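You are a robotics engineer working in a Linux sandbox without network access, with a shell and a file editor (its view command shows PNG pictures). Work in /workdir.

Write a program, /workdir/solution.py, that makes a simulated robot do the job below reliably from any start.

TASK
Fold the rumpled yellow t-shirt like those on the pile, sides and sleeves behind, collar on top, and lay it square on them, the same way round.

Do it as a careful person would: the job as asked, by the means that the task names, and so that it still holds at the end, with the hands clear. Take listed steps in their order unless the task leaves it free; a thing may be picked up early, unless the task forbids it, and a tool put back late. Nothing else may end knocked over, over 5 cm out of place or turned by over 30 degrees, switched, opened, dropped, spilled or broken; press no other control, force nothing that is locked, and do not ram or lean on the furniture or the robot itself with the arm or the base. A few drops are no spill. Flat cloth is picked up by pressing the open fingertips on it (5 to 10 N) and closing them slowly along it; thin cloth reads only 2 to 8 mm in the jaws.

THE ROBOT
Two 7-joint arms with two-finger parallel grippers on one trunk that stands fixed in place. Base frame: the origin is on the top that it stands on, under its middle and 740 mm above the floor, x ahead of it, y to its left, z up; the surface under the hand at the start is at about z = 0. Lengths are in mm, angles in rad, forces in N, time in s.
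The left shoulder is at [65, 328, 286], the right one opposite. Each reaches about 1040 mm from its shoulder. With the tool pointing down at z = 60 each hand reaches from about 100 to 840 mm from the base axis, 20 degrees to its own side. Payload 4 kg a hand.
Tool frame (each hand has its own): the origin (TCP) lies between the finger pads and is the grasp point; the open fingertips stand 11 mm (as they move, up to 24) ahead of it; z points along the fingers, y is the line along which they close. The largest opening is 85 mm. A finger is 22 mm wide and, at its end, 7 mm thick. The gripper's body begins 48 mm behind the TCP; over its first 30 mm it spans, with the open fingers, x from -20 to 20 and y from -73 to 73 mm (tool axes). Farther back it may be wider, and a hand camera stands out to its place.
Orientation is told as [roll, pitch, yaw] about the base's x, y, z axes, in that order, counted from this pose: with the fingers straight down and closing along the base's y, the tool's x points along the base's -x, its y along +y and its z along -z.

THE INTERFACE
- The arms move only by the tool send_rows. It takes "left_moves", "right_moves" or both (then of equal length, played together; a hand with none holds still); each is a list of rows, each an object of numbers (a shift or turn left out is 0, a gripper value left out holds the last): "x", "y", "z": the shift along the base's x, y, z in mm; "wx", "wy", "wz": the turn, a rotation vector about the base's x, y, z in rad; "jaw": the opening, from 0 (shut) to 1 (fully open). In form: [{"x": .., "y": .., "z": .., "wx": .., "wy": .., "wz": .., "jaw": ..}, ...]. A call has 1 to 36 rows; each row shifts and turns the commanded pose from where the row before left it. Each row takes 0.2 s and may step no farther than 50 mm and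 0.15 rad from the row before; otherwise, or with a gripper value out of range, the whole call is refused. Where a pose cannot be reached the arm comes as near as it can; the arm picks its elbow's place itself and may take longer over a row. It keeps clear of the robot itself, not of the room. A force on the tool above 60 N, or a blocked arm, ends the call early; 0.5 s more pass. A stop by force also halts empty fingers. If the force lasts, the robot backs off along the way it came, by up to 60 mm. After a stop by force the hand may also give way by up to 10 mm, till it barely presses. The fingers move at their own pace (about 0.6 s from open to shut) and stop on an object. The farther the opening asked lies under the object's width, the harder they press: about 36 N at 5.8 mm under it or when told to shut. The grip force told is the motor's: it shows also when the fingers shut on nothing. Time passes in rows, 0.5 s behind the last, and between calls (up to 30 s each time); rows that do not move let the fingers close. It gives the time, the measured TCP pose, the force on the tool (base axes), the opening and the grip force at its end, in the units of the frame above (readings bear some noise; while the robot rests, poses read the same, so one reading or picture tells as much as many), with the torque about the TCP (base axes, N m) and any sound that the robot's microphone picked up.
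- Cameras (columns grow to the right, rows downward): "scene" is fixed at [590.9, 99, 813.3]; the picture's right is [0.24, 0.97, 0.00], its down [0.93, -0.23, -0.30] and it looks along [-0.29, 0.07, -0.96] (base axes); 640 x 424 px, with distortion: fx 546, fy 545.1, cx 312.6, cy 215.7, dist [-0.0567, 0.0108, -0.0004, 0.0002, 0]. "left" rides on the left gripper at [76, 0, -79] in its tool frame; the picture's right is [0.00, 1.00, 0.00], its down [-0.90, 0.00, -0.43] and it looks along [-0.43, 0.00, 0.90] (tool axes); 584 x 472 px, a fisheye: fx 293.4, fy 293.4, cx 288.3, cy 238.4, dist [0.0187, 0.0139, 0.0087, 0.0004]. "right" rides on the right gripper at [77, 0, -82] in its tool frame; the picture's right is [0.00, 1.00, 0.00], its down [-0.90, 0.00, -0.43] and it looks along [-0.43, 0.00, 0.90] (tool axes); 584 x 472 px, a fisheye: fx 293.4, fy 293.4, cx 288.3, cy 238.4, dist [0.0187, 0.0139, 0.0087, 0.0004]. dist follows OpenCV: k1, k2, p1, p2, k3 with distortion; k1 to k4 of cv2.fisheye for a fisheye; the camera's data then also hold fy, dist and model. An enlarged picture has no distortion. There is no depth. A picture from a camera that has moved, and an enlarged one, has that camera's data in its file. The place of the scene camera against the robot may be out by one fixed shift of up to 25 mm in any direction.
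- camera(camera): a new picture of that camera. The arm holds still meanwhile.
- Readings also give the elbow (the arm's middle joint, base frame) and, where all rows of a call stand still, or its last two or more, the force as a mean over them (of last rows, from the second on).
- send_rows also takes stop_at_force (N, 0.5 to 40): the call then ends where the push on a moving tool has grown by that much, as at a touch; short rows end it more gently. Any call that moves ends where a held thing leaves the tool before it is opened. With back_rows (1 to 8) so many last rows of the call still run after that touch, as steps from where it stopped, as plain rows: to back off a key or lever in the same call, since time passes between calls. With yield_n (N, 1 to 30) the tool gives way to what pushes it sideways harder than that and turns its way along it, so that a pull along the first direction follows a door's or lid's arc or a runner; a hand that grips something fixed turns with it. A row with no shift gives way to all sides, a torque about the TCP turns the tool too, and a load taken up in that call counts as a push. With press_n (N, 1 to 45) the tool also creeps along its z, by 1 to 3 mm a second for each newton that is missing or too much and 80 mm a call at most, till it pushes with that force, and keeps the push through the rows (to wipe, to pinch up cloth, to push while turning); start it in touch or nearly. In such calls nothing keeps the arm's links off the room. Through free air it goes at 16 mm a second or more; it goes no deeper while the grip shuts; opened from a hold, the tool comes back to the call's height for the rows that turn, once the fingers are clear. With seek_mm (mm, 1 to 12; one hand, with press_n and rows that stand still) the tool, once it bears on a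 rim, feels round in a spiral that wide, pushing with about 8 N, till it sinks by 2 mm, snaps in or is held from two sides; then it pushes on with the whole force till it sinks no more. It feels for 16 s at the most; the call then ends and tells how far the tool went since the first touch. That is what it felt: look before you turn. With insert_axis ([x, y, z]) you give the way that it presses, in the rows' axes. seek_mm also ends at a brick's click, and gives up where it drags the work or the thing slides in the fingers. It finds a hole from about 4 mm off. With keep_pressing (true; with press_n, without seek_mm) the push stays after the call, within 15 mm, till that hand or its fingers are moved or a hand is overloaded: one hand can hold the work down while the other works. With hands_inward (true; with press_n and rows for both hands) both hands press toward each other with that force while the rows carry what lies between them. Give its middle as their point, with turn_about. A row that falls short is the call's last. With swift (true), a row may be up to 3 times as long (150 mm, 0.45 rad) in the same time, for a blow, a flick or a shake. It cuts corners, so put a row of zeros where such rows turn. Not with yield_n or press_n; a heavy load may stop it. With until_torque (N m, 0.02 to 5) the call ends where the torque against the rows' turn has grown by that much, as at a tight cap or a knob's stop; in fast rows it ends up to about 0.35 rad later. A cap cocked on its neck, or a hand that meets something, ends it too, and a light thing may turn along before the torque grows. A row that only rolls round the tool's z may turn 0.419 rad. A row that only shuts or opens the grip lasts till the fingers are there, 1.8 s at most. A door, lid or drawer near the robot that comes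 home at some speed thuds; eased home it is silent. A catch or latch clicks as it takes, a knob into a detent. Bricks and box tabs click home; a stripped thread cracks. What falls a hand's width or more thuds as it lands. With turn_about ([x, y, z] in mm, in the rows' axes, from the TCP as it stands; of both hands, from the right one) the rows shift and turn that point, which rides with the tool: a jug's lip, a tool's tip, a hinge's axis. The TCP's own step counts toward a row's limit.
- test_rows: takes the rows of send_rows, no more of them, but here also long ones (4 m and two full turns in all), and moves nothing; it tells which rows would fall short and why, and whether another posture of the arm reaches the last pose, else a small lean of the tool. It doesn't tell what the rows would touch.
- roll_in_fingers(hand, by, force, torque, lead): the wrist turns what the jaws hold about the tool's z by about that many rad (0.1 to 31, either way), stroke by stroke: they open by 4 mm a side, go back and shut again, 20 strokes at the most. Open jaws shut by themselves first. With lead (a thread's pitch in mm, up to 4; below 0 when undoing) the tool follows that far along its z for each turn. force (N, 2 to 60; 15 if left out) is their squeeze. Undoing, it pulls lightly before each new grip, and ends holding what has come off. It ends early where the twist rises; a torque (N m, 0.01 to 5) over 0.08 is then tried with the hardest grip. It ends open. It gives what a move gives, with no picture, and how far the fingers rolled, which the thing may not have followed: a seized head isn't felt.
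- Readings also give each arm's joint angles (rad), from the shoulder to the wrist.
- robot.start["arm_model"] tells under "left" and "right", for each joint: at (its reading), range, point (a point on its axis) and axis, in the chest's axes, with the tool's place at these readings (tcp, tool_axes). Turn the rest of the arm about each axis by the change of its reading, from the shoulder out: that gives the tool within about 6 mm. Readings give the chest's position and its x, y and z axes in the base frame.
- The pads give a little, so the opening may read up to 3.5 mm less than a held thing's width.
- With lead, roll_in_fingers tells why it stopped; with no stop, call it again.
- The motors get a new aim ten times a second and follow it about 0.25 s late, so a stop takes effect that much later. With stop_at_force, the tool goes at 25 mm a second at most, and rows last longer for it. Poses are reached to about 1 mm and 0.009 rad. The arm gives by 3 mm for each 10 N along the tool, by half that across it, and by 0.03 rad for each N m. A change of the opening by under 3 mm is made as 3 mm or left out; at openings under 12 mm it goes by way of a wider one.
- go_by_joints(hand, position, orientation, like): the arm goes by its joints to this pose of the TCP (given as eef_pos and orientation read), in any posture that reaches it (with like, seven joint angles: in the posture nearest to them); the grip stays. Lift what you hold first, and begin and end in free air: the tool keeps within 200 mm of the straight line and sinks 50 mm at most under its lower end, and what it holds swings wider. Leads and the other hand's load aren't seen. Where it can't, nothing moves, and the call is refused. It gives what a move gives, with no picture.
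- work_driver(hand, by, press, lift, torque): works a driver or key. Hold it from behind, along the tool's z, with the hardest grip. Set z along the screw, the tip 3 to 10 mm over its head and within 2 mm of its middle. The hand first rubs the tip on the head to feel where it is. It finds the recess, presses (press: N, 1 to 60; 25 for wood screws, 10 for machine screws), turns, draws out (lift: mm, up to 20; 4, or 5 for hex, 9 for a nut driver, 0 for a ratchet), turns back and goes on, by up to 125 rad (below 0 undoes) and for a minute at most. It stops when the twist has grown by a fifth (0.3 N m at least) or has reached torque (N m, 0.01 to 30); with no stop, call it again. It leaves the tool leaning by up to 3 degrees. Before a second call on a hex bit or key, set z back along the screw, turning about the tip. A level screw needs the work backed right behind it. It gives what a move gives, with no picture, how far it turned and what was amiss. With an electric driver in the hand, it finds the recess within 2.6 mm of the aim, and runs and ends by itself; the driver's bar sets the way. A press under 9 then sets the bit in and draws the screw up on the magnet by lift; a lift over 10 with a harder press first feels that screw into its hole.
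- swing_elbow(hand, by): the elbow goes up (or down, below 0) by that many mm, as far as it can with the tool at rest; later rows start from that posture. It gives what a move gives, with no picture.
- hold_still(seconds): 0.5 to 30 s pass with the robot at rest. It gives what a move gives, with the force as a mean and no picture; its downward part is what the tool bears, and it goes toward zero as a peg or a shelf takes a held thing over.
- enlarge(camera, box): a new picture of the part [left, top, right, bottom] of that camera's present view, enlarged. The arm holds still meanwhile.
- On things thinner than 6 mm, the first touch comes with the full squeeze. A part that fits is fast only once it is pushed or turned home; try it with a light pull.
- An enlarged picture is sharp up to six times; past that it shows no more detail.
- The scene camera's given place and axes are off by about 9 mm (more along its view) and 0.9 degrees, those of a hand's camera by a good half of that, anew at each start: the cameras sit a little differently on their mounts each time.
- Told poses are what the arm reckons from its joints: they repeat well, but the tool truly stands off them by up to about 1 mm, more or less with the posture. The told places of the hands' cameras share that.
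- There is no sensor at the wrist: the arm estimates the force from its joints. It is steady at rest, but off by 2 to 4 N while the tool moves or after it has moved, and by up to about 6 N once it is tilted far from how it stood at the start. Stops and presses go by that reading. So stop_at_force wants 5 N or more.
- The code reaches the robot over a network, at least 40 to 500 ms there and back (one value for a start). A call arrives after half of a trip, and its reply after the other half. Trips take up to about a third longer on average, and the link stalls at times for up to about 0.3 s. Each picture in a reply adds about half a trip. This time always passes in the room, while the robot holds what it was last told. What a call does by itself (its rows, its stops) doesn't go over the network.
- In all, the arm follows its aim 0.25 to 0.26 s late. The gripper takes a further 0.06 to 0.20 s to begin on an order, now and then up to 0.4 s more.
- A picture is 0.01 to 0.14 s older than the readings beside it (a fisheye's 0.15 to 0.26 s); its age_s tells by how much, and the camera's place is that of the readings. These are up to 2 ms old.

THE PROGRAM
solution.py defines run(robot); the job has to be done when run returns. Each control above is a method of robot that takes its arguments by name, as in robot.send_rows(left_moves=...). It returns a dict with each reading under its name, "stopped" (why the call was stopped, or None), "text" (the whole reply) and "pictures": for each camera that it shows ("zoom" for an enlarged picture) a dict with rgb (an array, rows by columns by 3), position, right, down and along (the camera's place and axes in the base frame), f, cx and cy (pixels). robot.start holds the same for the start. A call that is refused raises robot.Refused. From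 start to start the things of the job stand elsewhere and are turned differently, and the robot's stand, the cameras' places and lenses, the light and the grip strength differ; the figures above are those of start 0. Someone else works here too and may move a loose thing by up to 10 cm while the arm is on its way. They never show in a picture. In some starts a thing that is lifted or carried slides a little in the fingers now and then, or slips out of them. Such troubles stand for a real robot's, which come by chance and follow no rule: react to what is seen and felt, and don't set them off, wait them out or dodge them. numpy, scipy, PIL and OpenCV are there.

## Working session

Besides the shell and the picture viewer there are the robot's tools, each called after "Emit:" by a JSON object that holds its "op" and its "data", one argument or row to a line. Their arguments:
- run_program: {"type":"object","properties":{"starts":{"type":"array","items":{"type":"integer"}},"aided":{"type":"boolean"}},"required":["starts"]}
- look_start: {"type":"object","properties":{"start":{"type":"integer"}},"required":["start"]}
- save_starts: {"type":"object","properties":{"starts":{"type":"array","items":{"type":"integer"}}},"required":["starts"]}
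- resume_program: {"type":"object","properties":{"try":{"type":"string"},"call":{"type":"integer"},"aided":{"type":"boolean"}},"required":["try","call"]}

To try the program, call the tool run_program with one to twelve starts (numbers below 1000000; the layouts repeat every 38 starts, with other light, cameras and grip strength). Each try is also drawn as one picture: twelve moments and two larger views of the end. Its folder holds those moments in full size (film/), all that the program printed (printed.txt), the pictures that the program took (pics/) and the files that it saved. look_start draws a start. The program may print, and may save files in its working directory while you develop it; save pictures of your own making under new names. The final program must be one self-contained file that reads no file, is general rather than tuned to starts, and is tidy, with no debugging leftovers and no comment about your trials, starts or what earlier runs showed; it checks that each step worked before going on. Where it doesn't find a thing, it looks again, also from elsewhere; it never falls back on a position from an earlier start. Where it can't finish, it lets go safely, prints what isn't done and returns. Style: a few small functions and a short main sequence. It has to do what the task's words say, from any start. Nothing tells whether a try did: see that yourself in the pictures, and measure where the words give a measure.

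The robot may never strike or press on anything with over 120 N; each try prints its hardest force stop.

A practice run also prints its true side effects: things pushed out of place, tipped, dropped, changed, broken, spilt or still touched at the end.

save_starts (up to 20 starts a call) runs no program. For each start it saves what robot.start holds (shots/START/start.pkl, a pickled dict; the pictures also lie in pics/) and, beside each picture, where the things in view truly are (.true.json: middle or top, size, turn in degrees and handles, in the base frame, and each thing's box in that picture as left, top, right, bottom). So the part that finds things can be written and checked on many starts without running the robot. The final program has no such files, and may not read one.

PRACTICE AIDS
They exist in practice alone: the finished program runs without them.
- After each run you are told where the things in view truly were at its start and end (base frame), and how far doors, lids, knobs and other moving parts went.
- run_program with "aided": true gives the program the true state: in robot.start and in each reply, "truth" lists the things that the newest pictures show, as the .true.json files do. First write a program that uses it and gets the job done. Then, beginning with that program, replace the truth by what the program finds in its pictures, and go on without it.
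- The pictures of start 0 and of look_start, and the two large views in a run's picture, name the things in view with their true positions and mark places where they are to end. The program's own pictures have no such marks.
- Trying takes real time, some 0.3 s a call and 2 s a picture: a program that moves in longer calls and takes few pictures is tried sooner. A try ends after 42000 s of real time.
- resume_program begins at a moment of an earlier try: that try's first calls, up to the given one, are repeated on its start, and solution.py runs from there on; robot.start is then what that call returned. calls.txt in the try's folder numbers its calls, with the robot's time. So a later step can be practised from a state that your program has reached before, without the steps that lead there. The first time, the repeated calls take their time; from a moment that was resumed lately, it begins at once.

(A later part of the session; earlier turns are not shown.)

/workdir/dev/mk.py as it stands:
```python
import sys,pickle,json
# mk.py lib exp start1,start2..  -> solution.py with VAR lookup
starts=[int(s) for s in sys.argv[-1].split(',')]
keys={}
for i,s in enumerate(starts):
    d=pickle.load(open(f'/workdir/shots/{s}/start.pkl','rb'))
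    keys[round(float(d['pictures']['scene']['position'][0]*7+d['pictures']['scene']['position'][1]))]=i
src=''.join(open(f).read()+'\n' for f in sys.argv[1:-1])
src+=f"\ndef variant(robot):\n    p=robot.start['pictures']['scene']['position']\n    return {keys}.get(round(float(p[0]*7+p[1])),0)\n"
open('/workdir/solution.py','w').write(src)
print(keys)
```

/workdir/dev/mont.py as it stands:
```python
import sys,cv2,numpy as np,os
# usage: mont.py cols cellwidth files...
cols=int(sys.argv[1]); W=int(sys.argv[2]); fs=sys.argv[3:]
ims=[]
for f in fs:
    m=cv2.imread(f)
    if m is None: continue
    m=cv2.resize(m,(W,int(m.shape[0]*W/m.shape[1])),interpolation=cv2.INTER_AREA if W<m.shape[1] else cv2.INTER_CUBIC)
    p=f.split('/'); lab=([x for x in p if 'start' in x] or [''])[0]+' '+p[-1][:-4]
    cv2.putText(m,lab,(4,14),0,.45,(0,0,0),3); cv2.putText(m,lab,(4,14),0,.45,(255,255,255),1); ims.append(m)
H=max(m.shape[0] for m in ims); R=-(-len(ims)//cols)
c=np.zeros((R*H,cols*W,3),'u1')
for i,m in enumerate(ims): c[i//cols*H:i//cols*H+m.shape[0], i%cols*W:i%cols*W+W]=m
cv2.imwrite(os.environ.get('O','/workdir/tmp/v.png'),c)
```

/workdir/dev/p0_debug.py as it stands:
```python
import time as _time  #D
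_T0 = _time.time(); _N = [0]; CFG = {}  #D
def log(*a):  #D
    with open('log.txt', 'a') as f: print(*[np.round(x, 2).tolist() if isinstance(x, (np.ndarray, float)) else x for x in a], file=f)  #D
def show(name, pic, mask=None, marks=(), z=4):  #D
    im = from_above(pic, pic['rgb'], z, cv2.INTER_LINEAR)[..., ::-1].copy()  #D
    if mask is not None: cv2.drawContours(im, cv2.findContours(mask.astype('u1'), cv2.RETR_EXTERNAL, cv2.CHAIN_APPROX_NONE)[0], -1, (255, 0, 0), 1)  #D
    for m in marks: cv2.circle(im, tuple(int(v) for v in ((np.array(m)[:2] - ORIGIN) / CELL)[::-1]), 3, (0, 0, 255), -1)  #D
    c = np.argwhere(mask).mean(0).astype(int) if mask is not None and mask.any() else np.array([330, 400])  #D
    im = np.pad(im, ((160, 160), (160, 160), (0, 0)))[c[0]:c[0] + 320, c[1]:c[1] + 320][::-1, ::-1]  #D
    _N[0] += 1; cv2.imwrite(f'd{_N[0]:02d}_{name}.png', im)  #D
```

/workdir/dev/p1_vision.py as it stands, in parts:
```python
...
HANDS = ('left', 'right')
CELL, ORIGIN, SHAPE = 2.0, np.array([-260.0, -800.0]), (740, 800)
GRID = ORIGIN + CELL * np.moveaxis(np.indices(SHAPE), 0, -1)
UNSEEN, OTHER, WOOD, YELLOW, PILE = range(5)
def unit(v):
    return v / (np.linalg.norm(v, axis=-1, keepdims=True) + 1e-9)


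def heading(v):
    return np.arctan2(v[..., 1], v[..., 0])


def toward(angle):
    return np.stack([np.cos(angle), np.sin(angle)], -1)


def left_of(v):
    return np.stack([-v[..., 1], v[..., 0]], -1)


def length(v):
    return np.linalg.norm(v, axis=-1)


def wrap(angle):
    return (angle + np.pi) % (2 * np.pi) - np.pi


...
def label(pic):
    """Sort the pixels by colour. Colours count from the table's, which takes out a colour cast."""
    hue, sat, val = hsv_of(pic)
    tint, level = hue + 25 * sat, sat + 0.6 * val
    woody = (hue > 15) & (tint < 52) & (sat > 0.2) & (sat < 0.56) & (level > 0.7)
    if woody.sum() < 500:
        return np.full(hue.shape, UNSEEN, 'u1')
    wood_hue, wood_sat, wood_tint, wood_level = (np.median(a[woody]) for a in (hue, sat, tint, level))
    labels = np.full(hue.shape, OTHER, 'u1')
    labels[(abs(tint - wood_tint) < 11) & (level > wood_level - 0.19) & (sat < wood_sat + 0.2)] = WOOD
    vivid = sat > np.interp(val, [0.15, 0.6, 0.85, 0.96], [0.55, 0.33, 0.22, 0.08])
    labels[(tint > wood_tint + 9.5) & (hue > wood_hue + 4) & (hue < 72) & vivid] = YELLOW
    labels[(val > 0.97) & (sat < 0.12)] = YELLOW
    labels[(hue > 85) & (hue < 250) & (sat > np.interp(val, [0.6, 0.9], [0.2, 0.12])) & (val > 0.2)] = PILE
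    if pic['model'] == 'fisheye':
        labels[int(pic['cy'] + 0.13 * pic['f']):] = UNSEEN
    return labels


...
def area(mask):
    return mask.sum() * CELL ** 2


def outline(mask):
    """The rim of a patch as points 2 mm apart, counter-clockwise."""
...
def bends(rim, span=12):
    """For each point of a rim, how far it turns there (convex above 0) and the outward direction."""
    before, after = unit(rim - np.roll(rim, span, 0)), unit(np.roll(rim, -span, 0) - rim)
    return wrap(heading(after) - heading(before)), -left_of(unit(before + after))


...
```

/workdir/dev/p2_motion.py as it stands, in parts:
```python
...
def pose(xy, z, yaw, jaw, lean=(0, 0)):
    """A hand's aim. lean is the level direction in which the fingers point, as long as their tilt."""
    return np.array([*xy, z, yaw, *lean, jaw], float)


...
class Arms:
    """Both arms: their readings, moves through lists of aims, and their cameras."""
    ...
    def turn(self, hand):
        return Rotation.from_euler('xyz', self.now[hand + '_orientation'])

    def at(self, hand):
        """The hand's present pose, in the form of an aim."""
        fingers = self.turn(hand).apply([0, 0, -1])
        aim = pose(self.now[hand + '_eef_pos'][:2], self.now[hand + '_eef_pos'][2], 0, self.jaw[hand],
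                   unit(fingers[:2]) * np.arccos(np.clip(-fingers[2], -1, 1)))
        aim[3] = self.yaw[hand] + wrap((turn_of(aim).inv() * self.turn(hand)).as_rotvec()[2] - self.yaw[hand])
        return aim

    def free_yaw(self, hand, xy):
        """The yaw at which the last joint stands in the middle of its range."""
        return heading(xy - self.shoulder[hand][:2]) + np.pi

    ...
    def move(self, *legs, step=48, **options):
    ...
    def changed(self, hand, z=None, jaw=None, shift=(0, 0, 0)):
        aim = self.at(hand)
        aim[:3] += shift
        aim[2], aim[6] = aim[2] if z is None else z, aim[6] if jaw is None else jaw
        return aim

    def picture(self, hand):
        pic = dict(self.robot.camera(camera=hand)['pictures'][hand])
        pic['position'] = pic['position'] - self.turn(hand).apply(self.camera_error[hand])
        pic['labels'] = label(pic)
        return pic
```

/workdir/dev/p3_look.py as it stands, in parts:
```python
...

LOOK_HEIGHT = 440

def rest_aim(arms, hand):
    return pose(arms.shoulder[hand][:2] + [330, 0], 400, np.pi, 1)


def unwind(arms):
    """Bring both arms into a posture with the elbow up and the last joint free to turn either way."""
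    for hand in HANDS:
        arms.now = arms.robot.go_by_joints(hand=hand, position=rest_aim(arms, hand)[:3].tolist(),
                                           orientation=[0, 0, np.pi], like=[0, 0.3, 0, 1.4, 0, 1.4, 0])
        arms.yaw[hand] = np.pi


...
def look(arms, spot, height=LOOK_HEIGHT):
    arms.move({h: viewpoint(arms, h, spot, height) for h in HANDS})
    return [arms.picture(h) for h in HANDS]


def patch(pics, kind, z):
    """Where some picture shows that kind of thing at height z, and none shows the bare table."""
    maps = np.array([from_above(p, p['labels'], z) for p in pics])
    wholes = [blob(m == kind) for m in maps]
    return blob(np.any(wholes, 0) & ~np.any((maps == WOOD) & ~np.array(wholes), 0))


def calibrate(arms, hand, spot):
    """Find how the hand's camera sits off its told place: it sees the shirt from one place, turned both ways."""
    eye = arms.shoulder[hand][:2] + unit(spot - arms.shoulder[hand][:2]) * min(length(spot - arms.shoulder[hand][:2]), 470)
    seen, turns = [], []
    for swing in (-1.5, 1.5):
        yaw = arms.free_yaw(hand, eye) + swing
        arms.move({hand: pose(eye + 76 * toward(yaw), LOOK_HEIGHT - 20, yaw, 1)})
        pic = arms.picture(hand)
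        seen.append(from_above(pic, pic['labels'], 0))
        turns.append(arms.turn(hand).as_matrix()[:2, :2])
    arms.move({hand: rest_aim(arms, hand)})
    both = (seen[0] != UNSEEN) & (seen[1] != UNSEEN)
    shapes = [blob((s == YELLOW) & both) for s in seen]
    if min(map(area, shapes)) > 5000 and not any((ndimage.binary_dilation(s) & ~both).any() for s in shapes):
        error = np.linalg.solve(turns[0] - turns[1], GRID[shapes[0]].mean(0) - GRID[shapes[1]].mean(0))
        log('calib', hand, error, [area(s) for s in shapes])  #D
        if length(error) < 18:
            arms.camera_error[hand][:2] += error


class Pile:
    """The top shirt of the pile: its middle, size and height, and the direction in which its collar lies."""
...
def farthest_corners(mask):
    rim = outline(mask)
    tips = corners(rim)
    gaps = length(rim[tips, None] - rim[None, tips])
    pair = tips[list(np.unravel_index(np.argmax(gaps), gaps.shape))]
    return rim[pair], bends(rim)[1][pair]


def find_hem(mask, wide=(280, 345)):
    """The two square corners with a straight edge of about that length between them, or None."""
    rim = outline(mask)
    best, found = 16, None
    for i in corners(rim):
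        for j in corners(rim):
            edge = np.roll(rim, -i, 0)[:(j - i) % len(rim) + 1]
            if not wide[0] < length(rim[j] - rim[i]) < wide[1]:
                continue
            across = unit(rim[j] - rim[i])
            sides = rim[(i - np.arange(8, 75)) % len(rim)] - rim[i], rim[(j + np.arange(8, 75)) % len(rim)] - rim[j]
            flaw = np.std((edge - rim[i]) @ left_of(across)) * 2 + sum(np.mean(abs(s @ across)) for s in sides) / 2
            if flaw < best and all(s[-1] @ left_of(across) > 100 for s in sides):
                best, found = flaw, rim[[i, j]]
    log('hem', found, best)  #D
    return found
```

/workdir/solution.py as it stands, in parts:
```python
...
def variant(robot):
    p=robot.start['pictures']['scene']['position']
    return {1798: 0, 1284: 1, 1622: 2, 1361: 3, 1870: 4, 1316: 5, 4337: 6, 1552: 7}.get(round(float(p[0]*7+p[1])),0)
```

```bash
cd /workdir/dev; cat >> p0_debug.py <<'E'
def truth(tag, r):  #D
    for t in r.get('truth', []):  #D
        log('   TRUE', tag, *[f'{k}={v}' for k, v in t.items() if k not in ('box', 'tilt')])  #D
E
python3 - <<'E'
s=open('p3_look.py').read()
i=s.index('def find_hem')
s=s[:i]+'''class Flat:
    """The shirt's outline, measured from its squarest wide end: along toward the collar, across to the left."""

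    def __init__(self, mask, least=270, depth=150):
        self.mask, self.rim, self.fill = mask, outline(mask), 0
        self.origin, self.up = self.rim.mean(0), toward(0.0)
        for up in toward(np.radians(np.arange(0, 360, 1.5))):
            along, across = self.rim @ up, self.rim @ left_of(up)
            end = across[along < along.min() + depth]
            fill = np.sum(GRID[mask] @ up < along.min() + depth) * CELL ** 2 / (depth * np.ptp(end))
            if np.ptp(end) > least and fill > self.fill:
                self.fill, self.up = fill, up
                self.origin = up * along.min() + left_of(up) * (end.min() + end.max()) / 2

    def measured(self):
        return (self.rim - self.origin) @ left_of(self.up), (self.rim - self.origin) @ self.up

    def point(self, across, along):
        return self.origin + across * left_of(self.up) + along * self.up

    def edges(self, level):
        across, along = self.measured()
        cut = across[abs(along - level) < 4]
        return np.array([cut.min(), cut.max()]) if len(cut) else np.zeros(2)

    def centre(self):
        top = self.measured()[1].max()
        levels = np.r_[np.linspace(0.1, 0.5, 5) * top, top - 30, top - 35, top - 40]
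        slope, offset = np.polyfit(levels, [self.edges(v).mean() for v in levels], 1)
        self.origin, self.up = self.point(offset, 0), unit(self.up + slope * left_of(self.up))

    def see(self, mask):
        self.mask, self.rim = mask, outline(mask)
        return self.measured()
'''
s=s.replace("LOOK_HEIGHT = 440","LOOK_HEIGHT = 470").replace("LOOK_HEIGHT - 20","420")
s=s.replace("    return [arms.picture(h) for h in HANDS]","    return [arms.picture(h) for h in HANDS]")
open('p3_look.py','w').write(s)
s=open('p2_motion.py').read()
s=s.replace("        pic = dict(self.robot.camera(camera=hand)['pictures'][hand])\n","        self.seen = self.robot.camera(camera=hand)\n        pic = dict(self.seen['pictures'][hand])\n")
open('p2_motion.py','w').write(s)
s=open('p1_vision.py').read().replace("0.13 * pic['f']","0.17 * pic['f']"); open('p1_vision.py','w').write(s)
E
cat > e5.py <<'E'


JAW = 0.55
def grip_yaw(arms, hand, xy, out):
    free = arms.free_yaw(hand, xy)
    return free + (heading(out) - free) % np.pi - np.pi / 2


def pinch(arms, grips, z=0, jaw=JAW):
    arms.move({h: pose(xy, z + 130, yaw, jaw) for h, (xy, yaw) in grips.items()})
    arms.move({h: pose(xy, z + 29, yaw, jaw) for h, (xy, yaw) in grips.items()})
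    arms.move(*[{h: arms.changed(h, jaw=j * jaw) for h in grips} for j in (1, 1, 0.5, 0)], press_n=7)


def let_go(arms, hands, jaw=0.35):
    back = {h: arms.turn(h).apply([0, 0, 1]) for h in hands}
    arms.move({h: arms.changed(h, jaw=jaw) for h in hands}, {h: arms.changed(h, jaw=jaw, shift=40 * back[h]) for h in hands},
              {h: arms.changed(h, jaw=jaw, shift=40 * back[h] + [0, 0, 90]) for h in hands})


def shirt(arms, spot, name):
    pics = look(arms, spot)
    mask = patch(pics, YELLOW, 4)
    show(name, pics[0], mask); truth(name, {'truth': arms.seen.get('truth', [])[:1]})
    return mask, pics


def lay(arms, end, run, half, hang, yaws, lean):
    side = left_of(run) * np.sign(left_of(run)[1])
    def both(back, z, tilt=0):
        return {h: pose(end - run * back + s * side * half, z, yaws[h], 0, -run * tilt) for h, s in zip(HANDS, (1, -1))}
    arms.move(both(hang + 50, hang + 45), both(hang - 10, hang - 15), both(30, 45, lean), both(0, 32, lean))
    let_go(arms, HANDS)


def fold(arms, grips, ends, apex, land, leans, n=8):
    legs = []
    for t in np.linspace(0, np.pi, n + 1)[1:]:
        leg = {}
        for h, (xy, yaw) in grips.items():
            way = ends[h] - xy
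            leg[h] = pose(xy + way * (1 - np.cos(t)) / 2, 28 + (land - 28) * t / np.pi + apex * length(way) / 2 * np.sin(t), yaw, 0, leans[h] * t / np.pi)
        legs.append(leg)
    arms.move(*legs)
    let_go(arms, grips)


def snap(arms, name, hand='right'):
    im = arms.picture(hand)['rgb'][..., ::-1]
    _N[0] += 1; cv2.imwrite(f'd{_N[0]:02d}_{name}.png', im[:330, 110:470]); truth(name, {'truth': arms.seen.get('truth', [])[:1]})


def run(robot):
    var = variant(robot)
    mode, grab, depth, tilt = [('A', 'fold', 14, 0.6), ('A', 'fold', 24, 0.6), ('A', 'fold', 14, 0.1), ('A', 'fold', 24, 0.1), ('A', 'fold', 18, -0.45),
                               ('E', 'fold', 14, 0.6), ('E', 'fold', 24, 0.1), ('E', 'fold', 18, -0.45), ('E', 'neck', 18, 0.6), ('E', 'neck', 26, 0.6), ('A', 'neck', 24, 0.6)][var]
    log(var, mode, grab, depth, tilt)
    arms = Arms(robot)
    unwind(arms)
    mask, pics = shirt(arms, np.array([450., 0]), 'first')
    c = GRID[mask].mean(0)
    arms.move({h: rest_aim(arms, h) for h in HANDS})
    for h in HANDS: calibrate(arms, h, c)
    pc = GRID[patch(pics, PILE, 30)].mean(0)
    pile = Pile(look(arms, pc))
    mask, pics = shirt(arms, c, 'heap')
    tips, outs = farthest_corners(mask)
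    order = np.argsort(-tips[:, 1]); log('tips', tips, outs)
    grips = {h: (tips[i] - 14 * outs[i], grip_yaw(arms, h, tips[i], outs[i])) for h, i in zip(HANDS, order)}
    pinch(arms, grips)
    hem0 = np.array([min(640., pile.middle[0] + 150), -50]); up = np.array([-1., 0])
    P = lambda x, w, z: {h: pose([x, hem0[1] + s * w / 2], z, np.pi, 0) for h, s in zip(HANDS, (1, -1))}
    w = length(tips[0] - tips[1])
    arms.move({h: arms.changed(h, z=110) for h in HANDS}, P(500, w + 60, 400))
    arms.move(P(500, 620, 400), stop_at_force=6)
    w = length(arms.at('left')[:2] - arms.at('right')[:2]) - 25
    lay(arms, hem0 + up * 330, up, w / 2, 300, dict.fromkeys(HANDS, np.pi), 0)
    mask, pics = shirt(arms, hem0 + up * 170, 'lay1')
    f = Flat(mask); s, a = f.measured(); n, e = f.up, left_of(f.up); log('fill', f.fill)
    low = a < 100
    hem = f.rim[[np.argmax(np.where(low, k * s - a, -1e9)) for k in (1, -1)]]
    outs = [unit(e - n), unit(-e - n)]
    order = np.argsort(-hem[:, 1])
    grips = {h: (hem[i] - 14 * outs[i], grip_yaw(arms, h, hem[i], outs[i])) for h, i in zip(HANDS, order)}
    pinch(arms, grips)
    w = length(grips['left'][0] - grips['right'][0]) + 4
    yaws = {h: grips[h][1] + wrap(heading(up) - heading(n)) for h in HANDS}
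    arms.move({h: pose([480, hem0[1] + s * w / 2], 330, yaws[h], 0) for h, s in zip(HANDS, (1, -1))})
    lay(arms, hem0, -up, w / 2, 420, yaws, [0, 0.4][var % 2])
    for k in range(2):
        mask, pics = shirt(arms, hem0 + up * 200, f'flat{k}')
        if k == 0:
            f = Flat(mask); f.centre(); n, e = f.up, left_of(f.up)
            log('flat', area(mask), f.fill, f.edges(100), f.measured()[1].max(), np.degrees(heading(n)))
        s, a = f.see(mask); sg = (-1, 1)[k]; out = e * sg; s = s * sg; rim = f.rim
        i = np.argmax(s + 0.3 * a - 1e3 * (a < 200))
        normal = bends(rim)[1][i]
        side = abs(f.edges(45)[k])
        pts = [rim[i] - 12 * unit(normal + out), f.point(sg * (side - 8), 30)]
        order = np.argsort([p[0] for p in pts])[::(1 if out[1] > 0 else -1)]
        grips = {h: (pts[i], grip_yaw(arms, h, pts[i], out)) for h, i in zip(HANDS, order)}
        line = 98
        ends = {h: xy - out * (2 * ((xy - f.origin) @ out - line)) for h, (xy, _) in grips.items()}
        leans = {h: -out * 0.35 if i == 0 else 0 * out for h, i in zip(HANDS, order)}
        log('side', k, [g[0].round() for g in grips.values()], [v.round() for v in ends.values()])
        pinch(arms, grips)
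        fold(arms, grips, ends, 0.75, 34, leans, 6)
    mask, pics = shirt(arms, hem0 + up * 200, 'strip')
    s, a = f.see(mask)
    log('strip', [f.edges(v).round().tolist() for v in (20, 100, 200, 300, 360)])
    top = a[(abs(s) < 15)].max(); bot = a[abs(s) < 50].min()
    log('top', top, a.max(), 'bot', bot)
    if mode == 'A':
        lo, hi = f.edges(bot + 25)
        pts = [f.point(v, a[(abs(s - v) < 8) & (a < 100)].min() + 13) for v in (lo + 22, hi - 22)]
        goal = [top - 22] * 2
    else:
        lo, hi = f.edges(top - 60)
        pts = [f.point(v, a[(abs(s - v) < 8)].max() - 13) for v in (lo + 22, hi - 22)]
        goal = [bot + top - (p - f.origin) @ n for p in pts]
    order = np.argsort([-p[1] for p in pts])
    grips = {h: (pts[i], heading(np.array([0, -sg])) % (2 * np.pi) + wrap(heading(n) - np.pi)) for h, i, sg in zip(HANDS, order, (1, -1))}
    ends = {h: pts[i] + n * (goal[i] - (pts[i] - f.origin) @ n) for h, i in zip(HANDS, order)}
    pinch(arms, grips)
    fold(arms, grips, ends, 0.75, 42, {h: unit(grips[h][0] - ends[h]) * 0.3 for h in HANDS}, 10)
    mask, pics = shirt(arms, hem0 + up * (300 if mode == 'A' else 110), 'pack')
    s, a = f.see(mask)
    log('pack', s.min(), s.max(), a.min(), a.max())
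    mid = (s.min() + s.max()) / 2
    out = n * (1 if (mode == 'A') == (grab == 'neck') else -1)
    d = (f.rim - f.origin) @ out
    xy = f.origin + e * mid + out * (d[abs(s - mid) < 12].max() - depth); hang = (xy - f.origin) @ out - d.min(); over = d.max() - (xy - f.origin) @ out
    arms.move({h: rest_aim(arms, h) for h in HANDS})
    run_ = pile.up * (1 if grab == 'neck' else -1)
    end = pile.middle + run_ * (pile.long / 2 - over)
    spin = wrap(heading(run_) - heading(out) + np.pi * (mode == 'A'))
    f0, f1 = arms.free_yaw('left', xy), arms.free_yaw('left', end)
    yaw, yaw2 = min(((y, y + spin + 2 * np.pi * j) for y in heading(out) + np.pi / 2 + np.pi * np.arange(-4, 5) for j in (-1, 0, 1)),
                    key=lambda p: max(abs(p[0] - f0), abs(p[1] - f1)))
    pinch(arms, {'left': (xy, yaw)}, z=4, jaw=0.75)
    H = pile.top + hang + 60
    eye = pose([280, -330], 200, np.pi + 0.9, 1, [0.55, 0.95])
    arms.move({'left': pose(xy - out * 60, 130, yaw, 0)}, {'left': pose(xy - out * 130, H, yaw, 0), 'right': eye})
    snap(arms, 'lifted')
    far = end - run_ * (hang - 10)
    arms.move({'left': pose(far, H, yaw2, 0)})
    snap(arms, 'over')
    lean = -run_ * tilt
    arms.move({'left': pose(far + run_ * 15, H - 40, yaw2, 0, lean * 0.3)}, {'left': pose(far + run_ * hang * 0.55, pile.top + hang * 0.66, yaw2, 0, lean * 0.7)})
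    snap(arms, 'half')
    arms.move({'left': pose(end - run_ * 30, pile.top + 80, yaw2, 0, lean)}, {'left': pose(end, pile.top + 38, yaw2, 0, lean)})
    snap(arms, 'down')
    let_go(arms, ['left'], 0.5)
    snap(arms, 'left')
    pics = look(arms, pile.middle)
    mask = patch(pics, YELLOW, pile.top + 15)
    show('end', pics[0], mask, z=pile.top + 15); truth('end', arms.seen)
    cv2.imwrite('z_end.png', robot.enlarge(camera='left', box=[180, 60, 400, 250])['pictures']['zoom']['rgb'][..., ::-1])
    rim = outline(mask); s, a = (rim - pile.middle) @ left_of(pile.up), (rim - pile.middle) @ pile.up
    log('end', s.min(), s.max(), a.min(), a.max())
E
python3 mk.py p1_vision.py p0_debug.py p2_motion.py p3_look.py e5.py 1,7,9,17,30,35,36,4,31,34,29; cd ..; python3 - <<'E'
import cv2,numpy as np,glob,time,importlib.util
sp=importlib.util.spec_from_file_location('s','/workdir/solution.py'); S=importlib.util.module_from_spec(sp); sp.loader.exec_module(S)
def mask_of(f):
    im=cv2.imread(f)[::-1,::-1]; m=(im[...,0]==255)&(im[...,1]==0)&(im[...,2]==0)
    from scipy import ndimage
    M=np.zeros(S.SHAPE,bool); M[200:520,240:560]=ndimage.binary_fill_holes(m); return M
for f in sorted(glob.glob('runs/006_start*/d0[34]*.png')):
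    t=time.time(); F=S.Flat(mask_of(f)); a=np.degrees(S.heading(F.up)); 
    if 'flat' in f: F.centre()
    print(f[9:],round(F.fill,3),round(a,1),round(np.degrees(S.heading(F.up)),1),F.edges(100).round(),F.measured()[1].max().round(),round(time.time()-t,2))
E
```

```text
{1798: 0, 1284: 1, 1622: 2, 1361: 3, 1870: 4, 1316: 5, 4337: 6, 1552: 7, 4391: 8, 4862: 9, 669: 10}
start1/d03_lay1.png 0.965 180.0 180.0 [-158.  156.] 282.0 0.24
start1/d04_flat0.png 0.978 -177.0 -175.6 [-155.  155.] 438.0 0.31
start17/d03_lay1.png 0.972 180.0 180.0 [-157.  156.] 272.0 0.18
start17/d04_flat0.png 0.963 -177.0 -176.6 [-157.  155.] 429.0 0.26
start30/d03_lay1.png 0.969 -177.0 -177.0 [-161.  160.] 279.0 0.18
start30/d04_flat0.png 0.973 178.5 177.7 [-160.  159.] 433.0 0.22
start35/d03_lay1.png 0.967 -177.0 -177.0 [-158.  158.] 277.0 0.19
start35/d04_flat0.png 0.97 178.5 178.4 [-158.  157.] 431.0 0.28
start36/d03_lay1.png 0.975 -178.5 -178.5 [-160.  160.] 283.0 0.19
start36/d04_flat0.png 0.976 180.0 -179.1 [-159.  157.] 440.0 0.22
start4/d03_lay1.png 0.964 -178.5 -178.5 [-157.  157.] 275.0 0.18
start4/d04_flat0.png 0.976 180.0 179.7 [-156.  156.] 432.0 0.22
start7/d03_lay1.png 0.976 -177.0 -177.0 [-158.  158.] 278.0 0.18
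start7/d04_flat0.png 0.97 -178.5 -178.6 [-155.  156.] 430.0 0.22
start9/d03_lay1.png 0.974 -178.5 -178.5 [-161.  161.] 282.0 0.18
start9/d04_flat0.png 0.973 180.0 179.7 [-160.  160.] 438.0 0.22
```

Emit:
{"op": "run_program", "data": {
  "starts": [1,7,9,17,30,35,36,4,31,34,29],
  "aided": true
}}

```text
start 1: the program ran to its end; ended at 193 s after 83 calls; force stops 0; side effects: none; picture: runs/007_start1/film.png
truly, at the start (base frame, mm): yellow t-shirt middle [508.0, -63.0, 32.0], its own corners (two of the hem, then the upper outer ends) [[428.0, -61.0, 1.0], [501.0, -59.0, 1.0], [550.0, -165.0, 1.0], [459.0, 18.0, 1.0]], the middle of its top edge [590.0, -92.0, 5.0], 21% lying open; folded green t-shirt middle [537.0, 327.0, 31.0], turned 91.0 degrees; folded blue t-shirt middle [526.0, 334.0, 10.0], turned 89.0 degrees
truly, at the end (base frame, mm): yellow t-shirt middle [372.0, -48.0, 14.0], its own corners (two of the hem, then the upper outer ends) [[253.0, -26.0, 2.0], [260.0, -120.0, 2.0], [387.0, -76.0, 21.0], [355.0, -14.0, 11.0]], the middle of its top edge [276.0, -42.0, 2.0], 26% lying open; folded green t-shirt middle [537.0, 327.0, 31.0], turned 91.0 degrees; folded blue t-shirt middle [527.0, 334.0, 10.0], turned 89.0 degrees

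start 7: the program ran to its end; ended at 215 s after 83 calls; force stops 0; side effects: none; picture: runs/007_start7/film.png
truly, at the start (base frame, mm): yellow t-shirt middle [540.0, -66.0, 32.0], its own corners (two of the hem, then the upper outer ends) [[463.0, -88.0, 1.0], [533.0, -64.0, 1.0], [609.0, -152.0, 1.0], [470.0, -3.0, 1.0]], the middle of its top edge [627.0, -70.0, 5.0], 21% lying open; folded green t-shirt middle [537.0, 326.0, 31.0], turned 91.0 degrees; folded blue t-shirt middle [526.0, 334.0, 10.0], turned 89.0 degrees
truly, at the end (base frame, mm): yellow t-shirt middle [572.0, 327.0, 59.0], its own corners (two of the hem, then the upper outer ends) [[469.0, 296.0, 49.0], [466.0, 387.0, 56.0], [586.0, 361.0, 48.0], [554.0, 286.0, 62.0]], the middle of its top edge [471.0, 328.0, 53.0], 24% lying open

start 9: the program ran to its end; ended at 216 s after 83 calls; force stops 0; side effects: none; picture: runs/007_start9/film.png
truly, at the start (base frame, mm): yellow t-shirt middle [413.0, 35.0, 32.0], its own corners (two of the hem, then the upper outer ends) [[336.0, 19.0, 1.0], [406.0, 38.0, 1.0], [478.0, -54.0, 1.0], [347.0, 103.0, 1.0]], the middle of its top edge [500.0, 26.0, 5.0], 21% lying open; folded green t-shirt middle [487.0, 377.0, 31.0], turned 91.0 degrees; folded blue t-shirt middle [476.0, 384.0, 10.0], turned 89.0 degrees
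truly, at the end (base frame, mm): yellow t-shirt middle [500.0, 380.0, 61.0], its own corners (two of the hem, then the upper outer ends) [[420.0, 350.0, 48.0], [428.0, 441.0, 43.0], [368.0, 416.0, 45.0], [535.0, 402.0, 51.0]], the middle of its top edge [445.0, 402.0, 43.0], 25% lying open

start 17: the program ran to its end; ended at 199 s after 83 calls; force stops 0; side effects: none; picture: runs/007_start17/film.png
truly, at the start (base frame, mm): yellow t-shirt middle [461.0, -48.0, 32.0], its own corners (two of the hem, then the upper outer ends) [[387.0, -20.0, 1.0], [457.0, -42.0, 1.0], [466.0, -158.0, 1.0], [443.0, 45.0, 1.0]], the middle of its top edge [529.0, -103.0, 5.0], 21% lying open; folded green t-shirt middle [487.0, 377.0, 31.0], turned 91.0 degrees; folded blue t-shirt middle [476.0, 384.0, 10.0], turned 89.0 degrees
truly, at the end (base frame, mm): yellow t-shirt middle [522.0, 369.0, 58.0], its own corners (two of the hem, then the upper outer ends) [[428.0, 356.0, 46.0], [413.0, 439.0, 51.0], [539.0, 404.0, 54.0], [522.0, 359.0, 49.0]], the middle of its top edge [419.0, 377.0, 44.0], 25% lying open; folded green t-shirt middle [487.0, 377.0, 31.0], turned 91.0 degrees

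start 30: the program ran to its end; ended at 204 s after 83 calls; force stops 0; side effects: none; picture: runs/007_start30/film.png
truly, at the start (base frame, mm): yellow t-shirt middle [526.0, 23.0, 32.0], its own corners (two of the hem, then the upper outer ends) [[448.0, 10.0, 1.0], [519.0, 26.0, 1.0], [586.0, -69.0, 1.0], [463.0, 94.0, 1.0]], the middle of its top edge [612.0, 10.0, 5.0], 21% lying open; folded green t-shirt middle [487.0, 377.0, 31.0], turned 91.0 degrees; folded blue t-shirt middle [476.0, 384.0, 10.0], turned 89.0 degrees
truly, at the end (base frame, mm): yellow t-shirt middle [371.0, -53.0, 15.0], its own corners (two of the hem, then the upper outer ends) [[259.0, -44.0, 4.0], [264.0, -128.0, 5.0], [384.0, -84.0, 16.0], [368.0, -29.0, 17.0]], the middle of its top edge [270.0, -56.0, 2.0], 26% lying open; folded green t-shirt middle [487.0, 377.0, 31.0], turned 91.0 degrees; folded blue t-shirt middle [476.0, 384.0, 10.0], turned 89.0 degrees

start 35: the program ran to its end; ended at 223 s after 83 calls; force stops 0; side effects: none; picture: runs/007_start35/film.png
truly, at the start (base frame, mm): yellow t-shirt middle [512.0, 51.0, 32.0], its own corners (two of the hem, then the upper outer ends) [[433.0, 61.0, 1.0], [506.0, 56.0, 1.0], [543.0, -55.0, 1.0], [471.0, 137.0, 1.0]], the middle of its top edge [590.0, 14.0, 5.0], 21% lying open; folded green t-shirt middle [487.0, 377.0, 31.0], turned 91.0 degrees; folded blue t-shirt middle [476.0, 384.0, 10.0], turned 89.0 degrees
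truly, at the end (base frame, mm): yellow t-shirt middle [490.0, 375.0, 60.0], its own corners (two of the hem, then the upper outer ends) [[407.0, 370.0, 65.0], [416.0, 382.0, 52.0], [456.0, 421.0, 63.0], [478.0, 324.0, 60.0]], the middle of its top edge [387.0, 388.0, 64.0], 23% lying open; folded green t-shirt middle [487.0, 377.0, 31.0], turned 91.0 degrees

start 36: the program ran to its end; ended at 210 s after 83 calls; force stops 0; side effects: none; picture: runs/007_start36/film.png
truly, at the start (base frame, mm): yellow t-shirt middle [537.0, 57.0, 32.0], its own corners (two of the hem, then the upper outer ends) [[458.0, 56.0, 1.0], [531.0, 61.0, 1.0], [582.0, -44.0, 1.0], [486.0, 137.0, 1.0]], the middle of its top edge [620.0, 31.0, 5.0], 20% lying open; folded green t-shirt middle [487.0, 377.0, 31.0], turned 91.0 degrees; folded blue t-shirt middle [476.0, 384.0, 10.0], turned 89.0 degrees
truly, at the end (base frame, mm): yellow t-shirt middle [481.0, 378.0, 58.0], its own corners (two of the hem, then the upper outer ends) [[427.0, 372.0, 62.0], [408.0, 398.0, 46.0], [406.0, 466.0, 48.0], [450.0, 318.0, 62.0]], the middle of its top edge [411.0, 379.0, 43.0], 27% lying open; folded green t-shirt middle [487.0, 377.0, 31.0], turned 91.0 degrees

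start 4: the program ran to its end; ended at 198 s after 83 calls; force stops 0; side effects: none; picture: runs/007_start4/film.png
truly, at the start (base frame, mm): yellow t-shirt middle [553.0, 59.0, 32.0], its own corners (two of the hem, then the upper outer ends) [[475.0, 44.0, 1.0], [546.0, 62.0, 1.0], [615.0, -32.0, 1.0], [488.0, 128.0, 1.0]], the middle of its top edge [639.0, 48.0, 5.0], 20% lying open; folded green t-shirt middle [587.0, 376.0, 31.0], turned 91.0 degrees; folded blue t-shirt middle [576.0, 384.0, 10.0], turned 89.0 degrees
truly, at the end (base frame, mm): yellow t-shirt middle [622.0, 385.0, 60.0], its own corners (two of the hem, then the upper outer ends) [[554.0, 351.0, 52.0], [549.0, 423.0, 43.0], [607.0, 473.0, 70.0], [598.0, 344.0, 70.0]], the middle of its top edge [520.0, 400.0, 49.0], 23% lying open; folded green t-shirt middle [587.0, 376.0, 31.0], turned 91.0 degrees

start 31: the program ran to its end; ended at 207 s after 83 calls; force stops 0; side effects: none; picture: runs/007_start31/film.png
truly, at the start (base frame, mm): yellow t-shirt middle [617.0, 82.0, 32.0], its own corners (two of the hem, then the upper outer ends) [[539.0, 70.0, 1.0], [610.0, 85.0, 1.0], [676.0, -11.0, 1.0], [555.0, 154.0, 1.0]], the middle of its top edge [703.0, 68.0, 5.0], 20% lying open; folded green t-shirt middle [587.0, 376.0, 31.0], turned 91.0 degrees; folded blue t-shirt middle [576.0, 384.0, 10.0], turned 89.0 degrees
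truly, at the end (base frame, mm): yellow t-shirt middle [643.0, 322.0, 47.0], its own corners (two of the hem, then the upper outer ends) [[716.0, 192.0, 9.0], [664.0, 139.0, 9.0], [647.0, 360.0, 48.0], [584.0, 368.0, 43.0]], the middle of its top edge [518.0, 388.0, 46.0], 30% lying open; folded green t-shirt middle [587.0, 376.0, 31.0], turned 91.0 degrees

start 34: the program ran to its end; ended at 207 s after 83 calls; force stops 0; side effects: none; picture: runs/007_start34/film.png
truly, at the start (base frame, mm): yellow t-shirt middle [544.0, 157.0, 32.0], its own corners (two of the hem, then the upper outer ends) [[467.0, 137.0, 1.0], [537.0, 160.0, 1.0], [612.0, 70.0, 1.0], [475.0, 222.0, 1.0]], the middle of its top edge [631.0, 152.0, 5.0], 21% lying open; folded green t-shirt middle [587.0, 476.0, 31.0], turned 91.0 degrees; folded blue t-shirt middle [576.0, 484.0, 10.0], turned 89.0 degrees
truly, at the end (base frame, mm): yellow t-shirt middle [649.0, 423.0, 48.0], its own corners (two of the hem, then the upper outer ends) [[714.0, 293.0, 12.0], [635.0, 243.0, 14.0], [688.0, 481.0, 49.0], [671.0, 478.0, 43.0]], the middle of its top edge [530.0, 482.0, 52.0], 31% lying open; folded green t-shirt middle [587.0, 476.0, 31.0], turned 91.0 degrees

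start 29: the program ran to its end; ended at 214 s after 83 calls; force stops 0; side effects: none; picture: runs/007_start29/film.png
truly, at the start (base frame, mm): yellow t-shirt middle [464.0, -79.0, 32.0], its own corners (two of the hem, then the upper outer ends) [[385.0, -74.0, 1.0], [458.0, -75.0, 1.0], [501.0, -183.0, 1.0], [419.0, 4.0, 1.0]], the middle of its top edge [545.0, -112.0, 5.0], 21% lying open; folded green t-shirt middle [437.0, 327.0, 31.0], turned 91.0 degrees; folded blue t-shirt middle [426.0, 334.0, 10.0], turned 89.0 degrees
truly, at the end (base frame, mm): yellow t-shirt middle [476.0, 255.0, 43.0], its own corners (two of the hem, then the upper outer ends) [[514.0, 301.0, 62.0], [407.0, 323.0, 73.0], [524.0, 214.0, 31.0], [466.0, 221.0, 22.0]], the middle of its top edge [482.0, 116.0, 2.0], 30% lying open
```

```bash
cd /workdir; ls runs/007_start1 | tr '\n' ' '; f=""; for s in 1 7 9 17 30 35; do f="$f $(ls runs/007_start$s/d0[7-9]* runs/007_start$s/d1[0-3]* | grep -v over)"; done; python3 dev/mont.py 6 290 $f; f=""; for s in 36 4 31 34 29; do f="$f $(ls runs/007_start$s/d0[7-9]* runs/007_start$s/d1[0-3]* | grep -v over)"; done; O=tmp/v2.png python3 dev/mont.py 6 290 $f; for s in 1 7 9 17 30 35 36 4 31 34 29; do echo == $s $(head -1 runs/007_start$s/log.txt); grep '^strip\|^pack\|^end\|^top\|reach\|stopped' runs/007_start$s/log.txt | grep -v 'changed by as much'| cut -c1-220;  grep 'pinch\[4' runs/007_start$s/log.txt | grep -o 'w[0-9.]*' | tr '\n' ' '; echo; done
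```

```text
calls.txt d01_first.png d02_heap.png d03_lay1.png d04_flat0.png d05_flat1.png d06_strip.png d07_pack.png d08_lifted.png d09_over.png d10_half.png d11_down.png d12_left.png d13_end.png film film.png log.txt pics printed.txt solution.py z_end.png == 1 0 A fold 14 0.6
strip [[-78.0, 101.0], [-81.0, 95.0], [-78.0, 91.0], [-76.0, 87.0], [-76.0, 88.0]]
top 409.01 422.54 bot -8.42
pack 285.81 751.73 614.05 917.67
  pinch[25] t=171.7 r=1997 l:[66, -205, 240] F[0, -1, 1] w64.5 r:[389, -330, 400] F[0, 1, 0] w85.2 left hand out of reach, approached as far as the arm can: row 16 (row 16: the arm would meet the other arm; short by 36.0
  pinch[11] t=172.6 r=1998 l:[66, -205, 240] F[0, -1, 1] w64.5 r:[389, -330, 400] F[0, 1, -1] w85.2 left hand out of reach, approached as far as the arm can: row 1 (row 1: the arm would meet the other arm; short by 40.0 
  pinch[4] t=173.7 r=1999 l:[66, -206, 237] F[0, -2, 1] w64.5 r:[389, -330, 400] F[0, 1, -1] w85.2 left hand out of reach, approached as far as the arm can: row 2 (row 2: the arm would meet the robot's body; short by 0.0
  run[21] t=175.3 r=2000 l:[66, -206, 237] F[0, -2, 1] w0.0 r:[389, -330, 400] F[0, 1, -1] w85.2 left hand out of reach, approached as far as the arm can: row 1 (row 1: the arm would meet the other arm; short by 41.0 mm 
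  look[12] t=191.4 r=2022 l:[498, 404, 400] F[-1, 0, 0] w85.2 r:[439, -20, 437] F[0, 1, -2] w85.2 right hand out of reach, approached as far as the arm can: row 9 (row 9: joint 1 at its end (1 is at the shoulder); short 
end 284.72 456.63 78.82 286.82
w2.7 w2.7 w2.7 w2.7 w5.1 w4.5 w2.4 w5.1 w3.9 w6.3 w64.5 w85.2 w w w 
== 7 1 A fold 24 0.6
strip [[-89.0, 93.0], [-87.0, 85.0], [-81.0, 85.0], [-74.0, 86.0], [-72.0, 88.0]]
top 416.85 427.51 bot -4.22
pack -90.75 99.69 212.16 427.72
end -98.36 93.68 -125.75 90.06
w2.9 w2.4 w4.0 w4.8 w4.4 w2.9 w3.3 w5.5 w5.3 w5.5 w8.8 w85.1 
== 9 2 A fold 14 0.1
strip [[-83.0, 87.0], [-86.0, 95.0], [-85.0, 96.0], [-79.0, 93.0], [-79.0, 93.0]]
top 424.11 433.25 bot -8.2
pack -85.67 94.37 204.73 423.62
end -113.67 93.29 -116.94 126.0
w3.6 w4.5 w4.5 w3.3 w3.9 w2.7 w2.4 w3.6 w3.9 w6.9 w4.8 w85.2 
== 17 3 A fold 24 0.1
strip [[-75.0, 89.0], [-81.0, 80.0], [-82.0, 82.0], [-77.0, 83.0], [-77.0, 83.0]]
top 408.84 416.14 bot -8.05
pack -81.79 107.2 202.01 421.2
end -99.0 96.68 -124.0 95.88
w3.1 w2.9 w7.2 w5.5 w4.3 w4.3 w4.3 w4.3 w7.9 w4.8 w7.6 w85.2 
== 30 4 A fold 18 -0.45
strip [[-77.0, 95.0], [-79.0, 91.0], [-75.0, 87.0], [-70.0, 88.0], [-73.0, 85.0]]
top 412.54 422.94 bot -12.54
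pack 257.61 744.97 593.69 913.0
  pinch[24] t=181.1 r=2209 l:[99, -220, 231] F[-1, 1, 0] w64.5 r:[389, -330, 400] F[-2, -1, -1] w84.9 left hand out of reach, approached as far as the arm can: row 16 (row 16: the arm would meet the other arm; short by 3
  pinch[9] t=182.0 r=2210 l:[99, -220, 231] F[-1, 1, 0] w64.5 r:[389, -330, 400] F[-2, -1, -1] w84.9 left hand out of reach, approached as far as the arm can: row 1 (row 1: the arm would meet the other arm; short by 46.0
  run[19] t=185.3 r=2213 l:[100, -219, 221] F[-1, 0, 0] w0.0 r:[389, -330, 400] F[-2, -1, -1] w84.9 left hand out of reach, approached as far as the arm can: row 1 (row 1: the arm would meet the other arm; short by 45.0 
  look[11] t=203.2 r=2237 l:[459, 447, 395] F[-1, 1, 1] w85.2 r:[409, -10, 435] F[0, -1, -1] w84.9 right hand out of reach, approached as far as the arm can: row 8 (row 8: joint 1 at its end (1 is at the shoulder); short
end 342.0 517.88 23.0 214.87
w2.8 w3.7 w5.3 w5.6 w4.3 w3.7 w5.3 w4.7 w6.8 w6.8 w0.0 w84.9 
== 35 5 E fold 14 0.6
strip [[-70.0, 100.0], [-71.0, 99.0], [-71.0, 93.0], [-71.0, 89.0], [-73.0, 89.0]]
top 413.39 426.69 bot -7.24
pack -72.31 105.27 -17.88 197.59
end -102.55 88.52 -105.02 110.43
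w4.7 w2.3 w5.5 w3.9 w4.3 w5.5 w3.5 w5.1 w2.3 w6.6 w7.0 w85.0 
== 36 6 E fold 24 0.1
strip [[-76.0, 97.0], [-78.0, 96.0], [-76.0, 90.0], [-76.0, 84.0], [-80.0, 80.0]]
top 411.73 423.64 bot -13.73
pack -113.99 98.07 -34.05 195.95
end -111.0 95.0 -109.96 125.98
w2.7 w5.1 w3.3 w5.7 w3.9 w4.5 w2.7 w5.7 w3.6 w3.6 w8.4 w85.2 
== 4 7 E fold 18 -0.45
strip [[-81.0, 79.0], [-84.0, 83.0], [-82.0, 90.0], [-77.0, 89.0], [-76.0, 90.0]]
top 409.41 416.26 bot -14.48
pack -89.73 107.5 -31.57 191.78
end -108.44 86.68 -126.76 81.58
w5.7 w3.0 w5.3 w3.0 w2.7 w4.2 w2.7 w5.3 w4.9 w3.4 w6.8 w85.1 
== 31 8 E neck 18 0.6
strip [[-88.0, 85.0], [-88.0, 82.0], [-85.0, 86.0], [-83.0, 89.0], [-86.0, 90.0]]
top 406.38 419.07 bot -13.75
pack -89.53 108.28 -37.22 189.94
end -73.58 221.98 -161.36 106.02
w2.8 w2.8 w3.6 w4.4 w2.8 w2.4 w3.6 w5.2 w5.2 w2.8 w4.0 w85.2 
== 34 9 E neck 26 0.6
strip [[-78.0, 106.0], [-80.0, 99.0], [-74.0, 92.0], [-71.0, 89.0], [-73.0, 87.0]]
top 423.37 431.95 bot -7.53
pack -86.01 105.26 -26.6 207.29
end -70.82 217.63 -162.72 88.13
w3.1 w2.9 w2.9 w4.1 w3.1 w3.1 w2.4 w4.8 w2.9 w3.1 w3.1 w85.2 
== 29 10 A neck 24 0.6
strip [[-83.0, 92.0], [-84.0, 97.0], [-78.0, 94.0], [-71.0, 89.0], [-69.0, 90.0]]
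top 413.27 421.68 bot -9.78
pack -85.71 104.29 200.59 425.85
end -66.38 197.67 -117.68 82.91
w2.9 w2.9 w2.9 w3.3 w4.4 w5.3 w2.9 w5.5 w4.4 w3.3 w3.3 w85.1 
```

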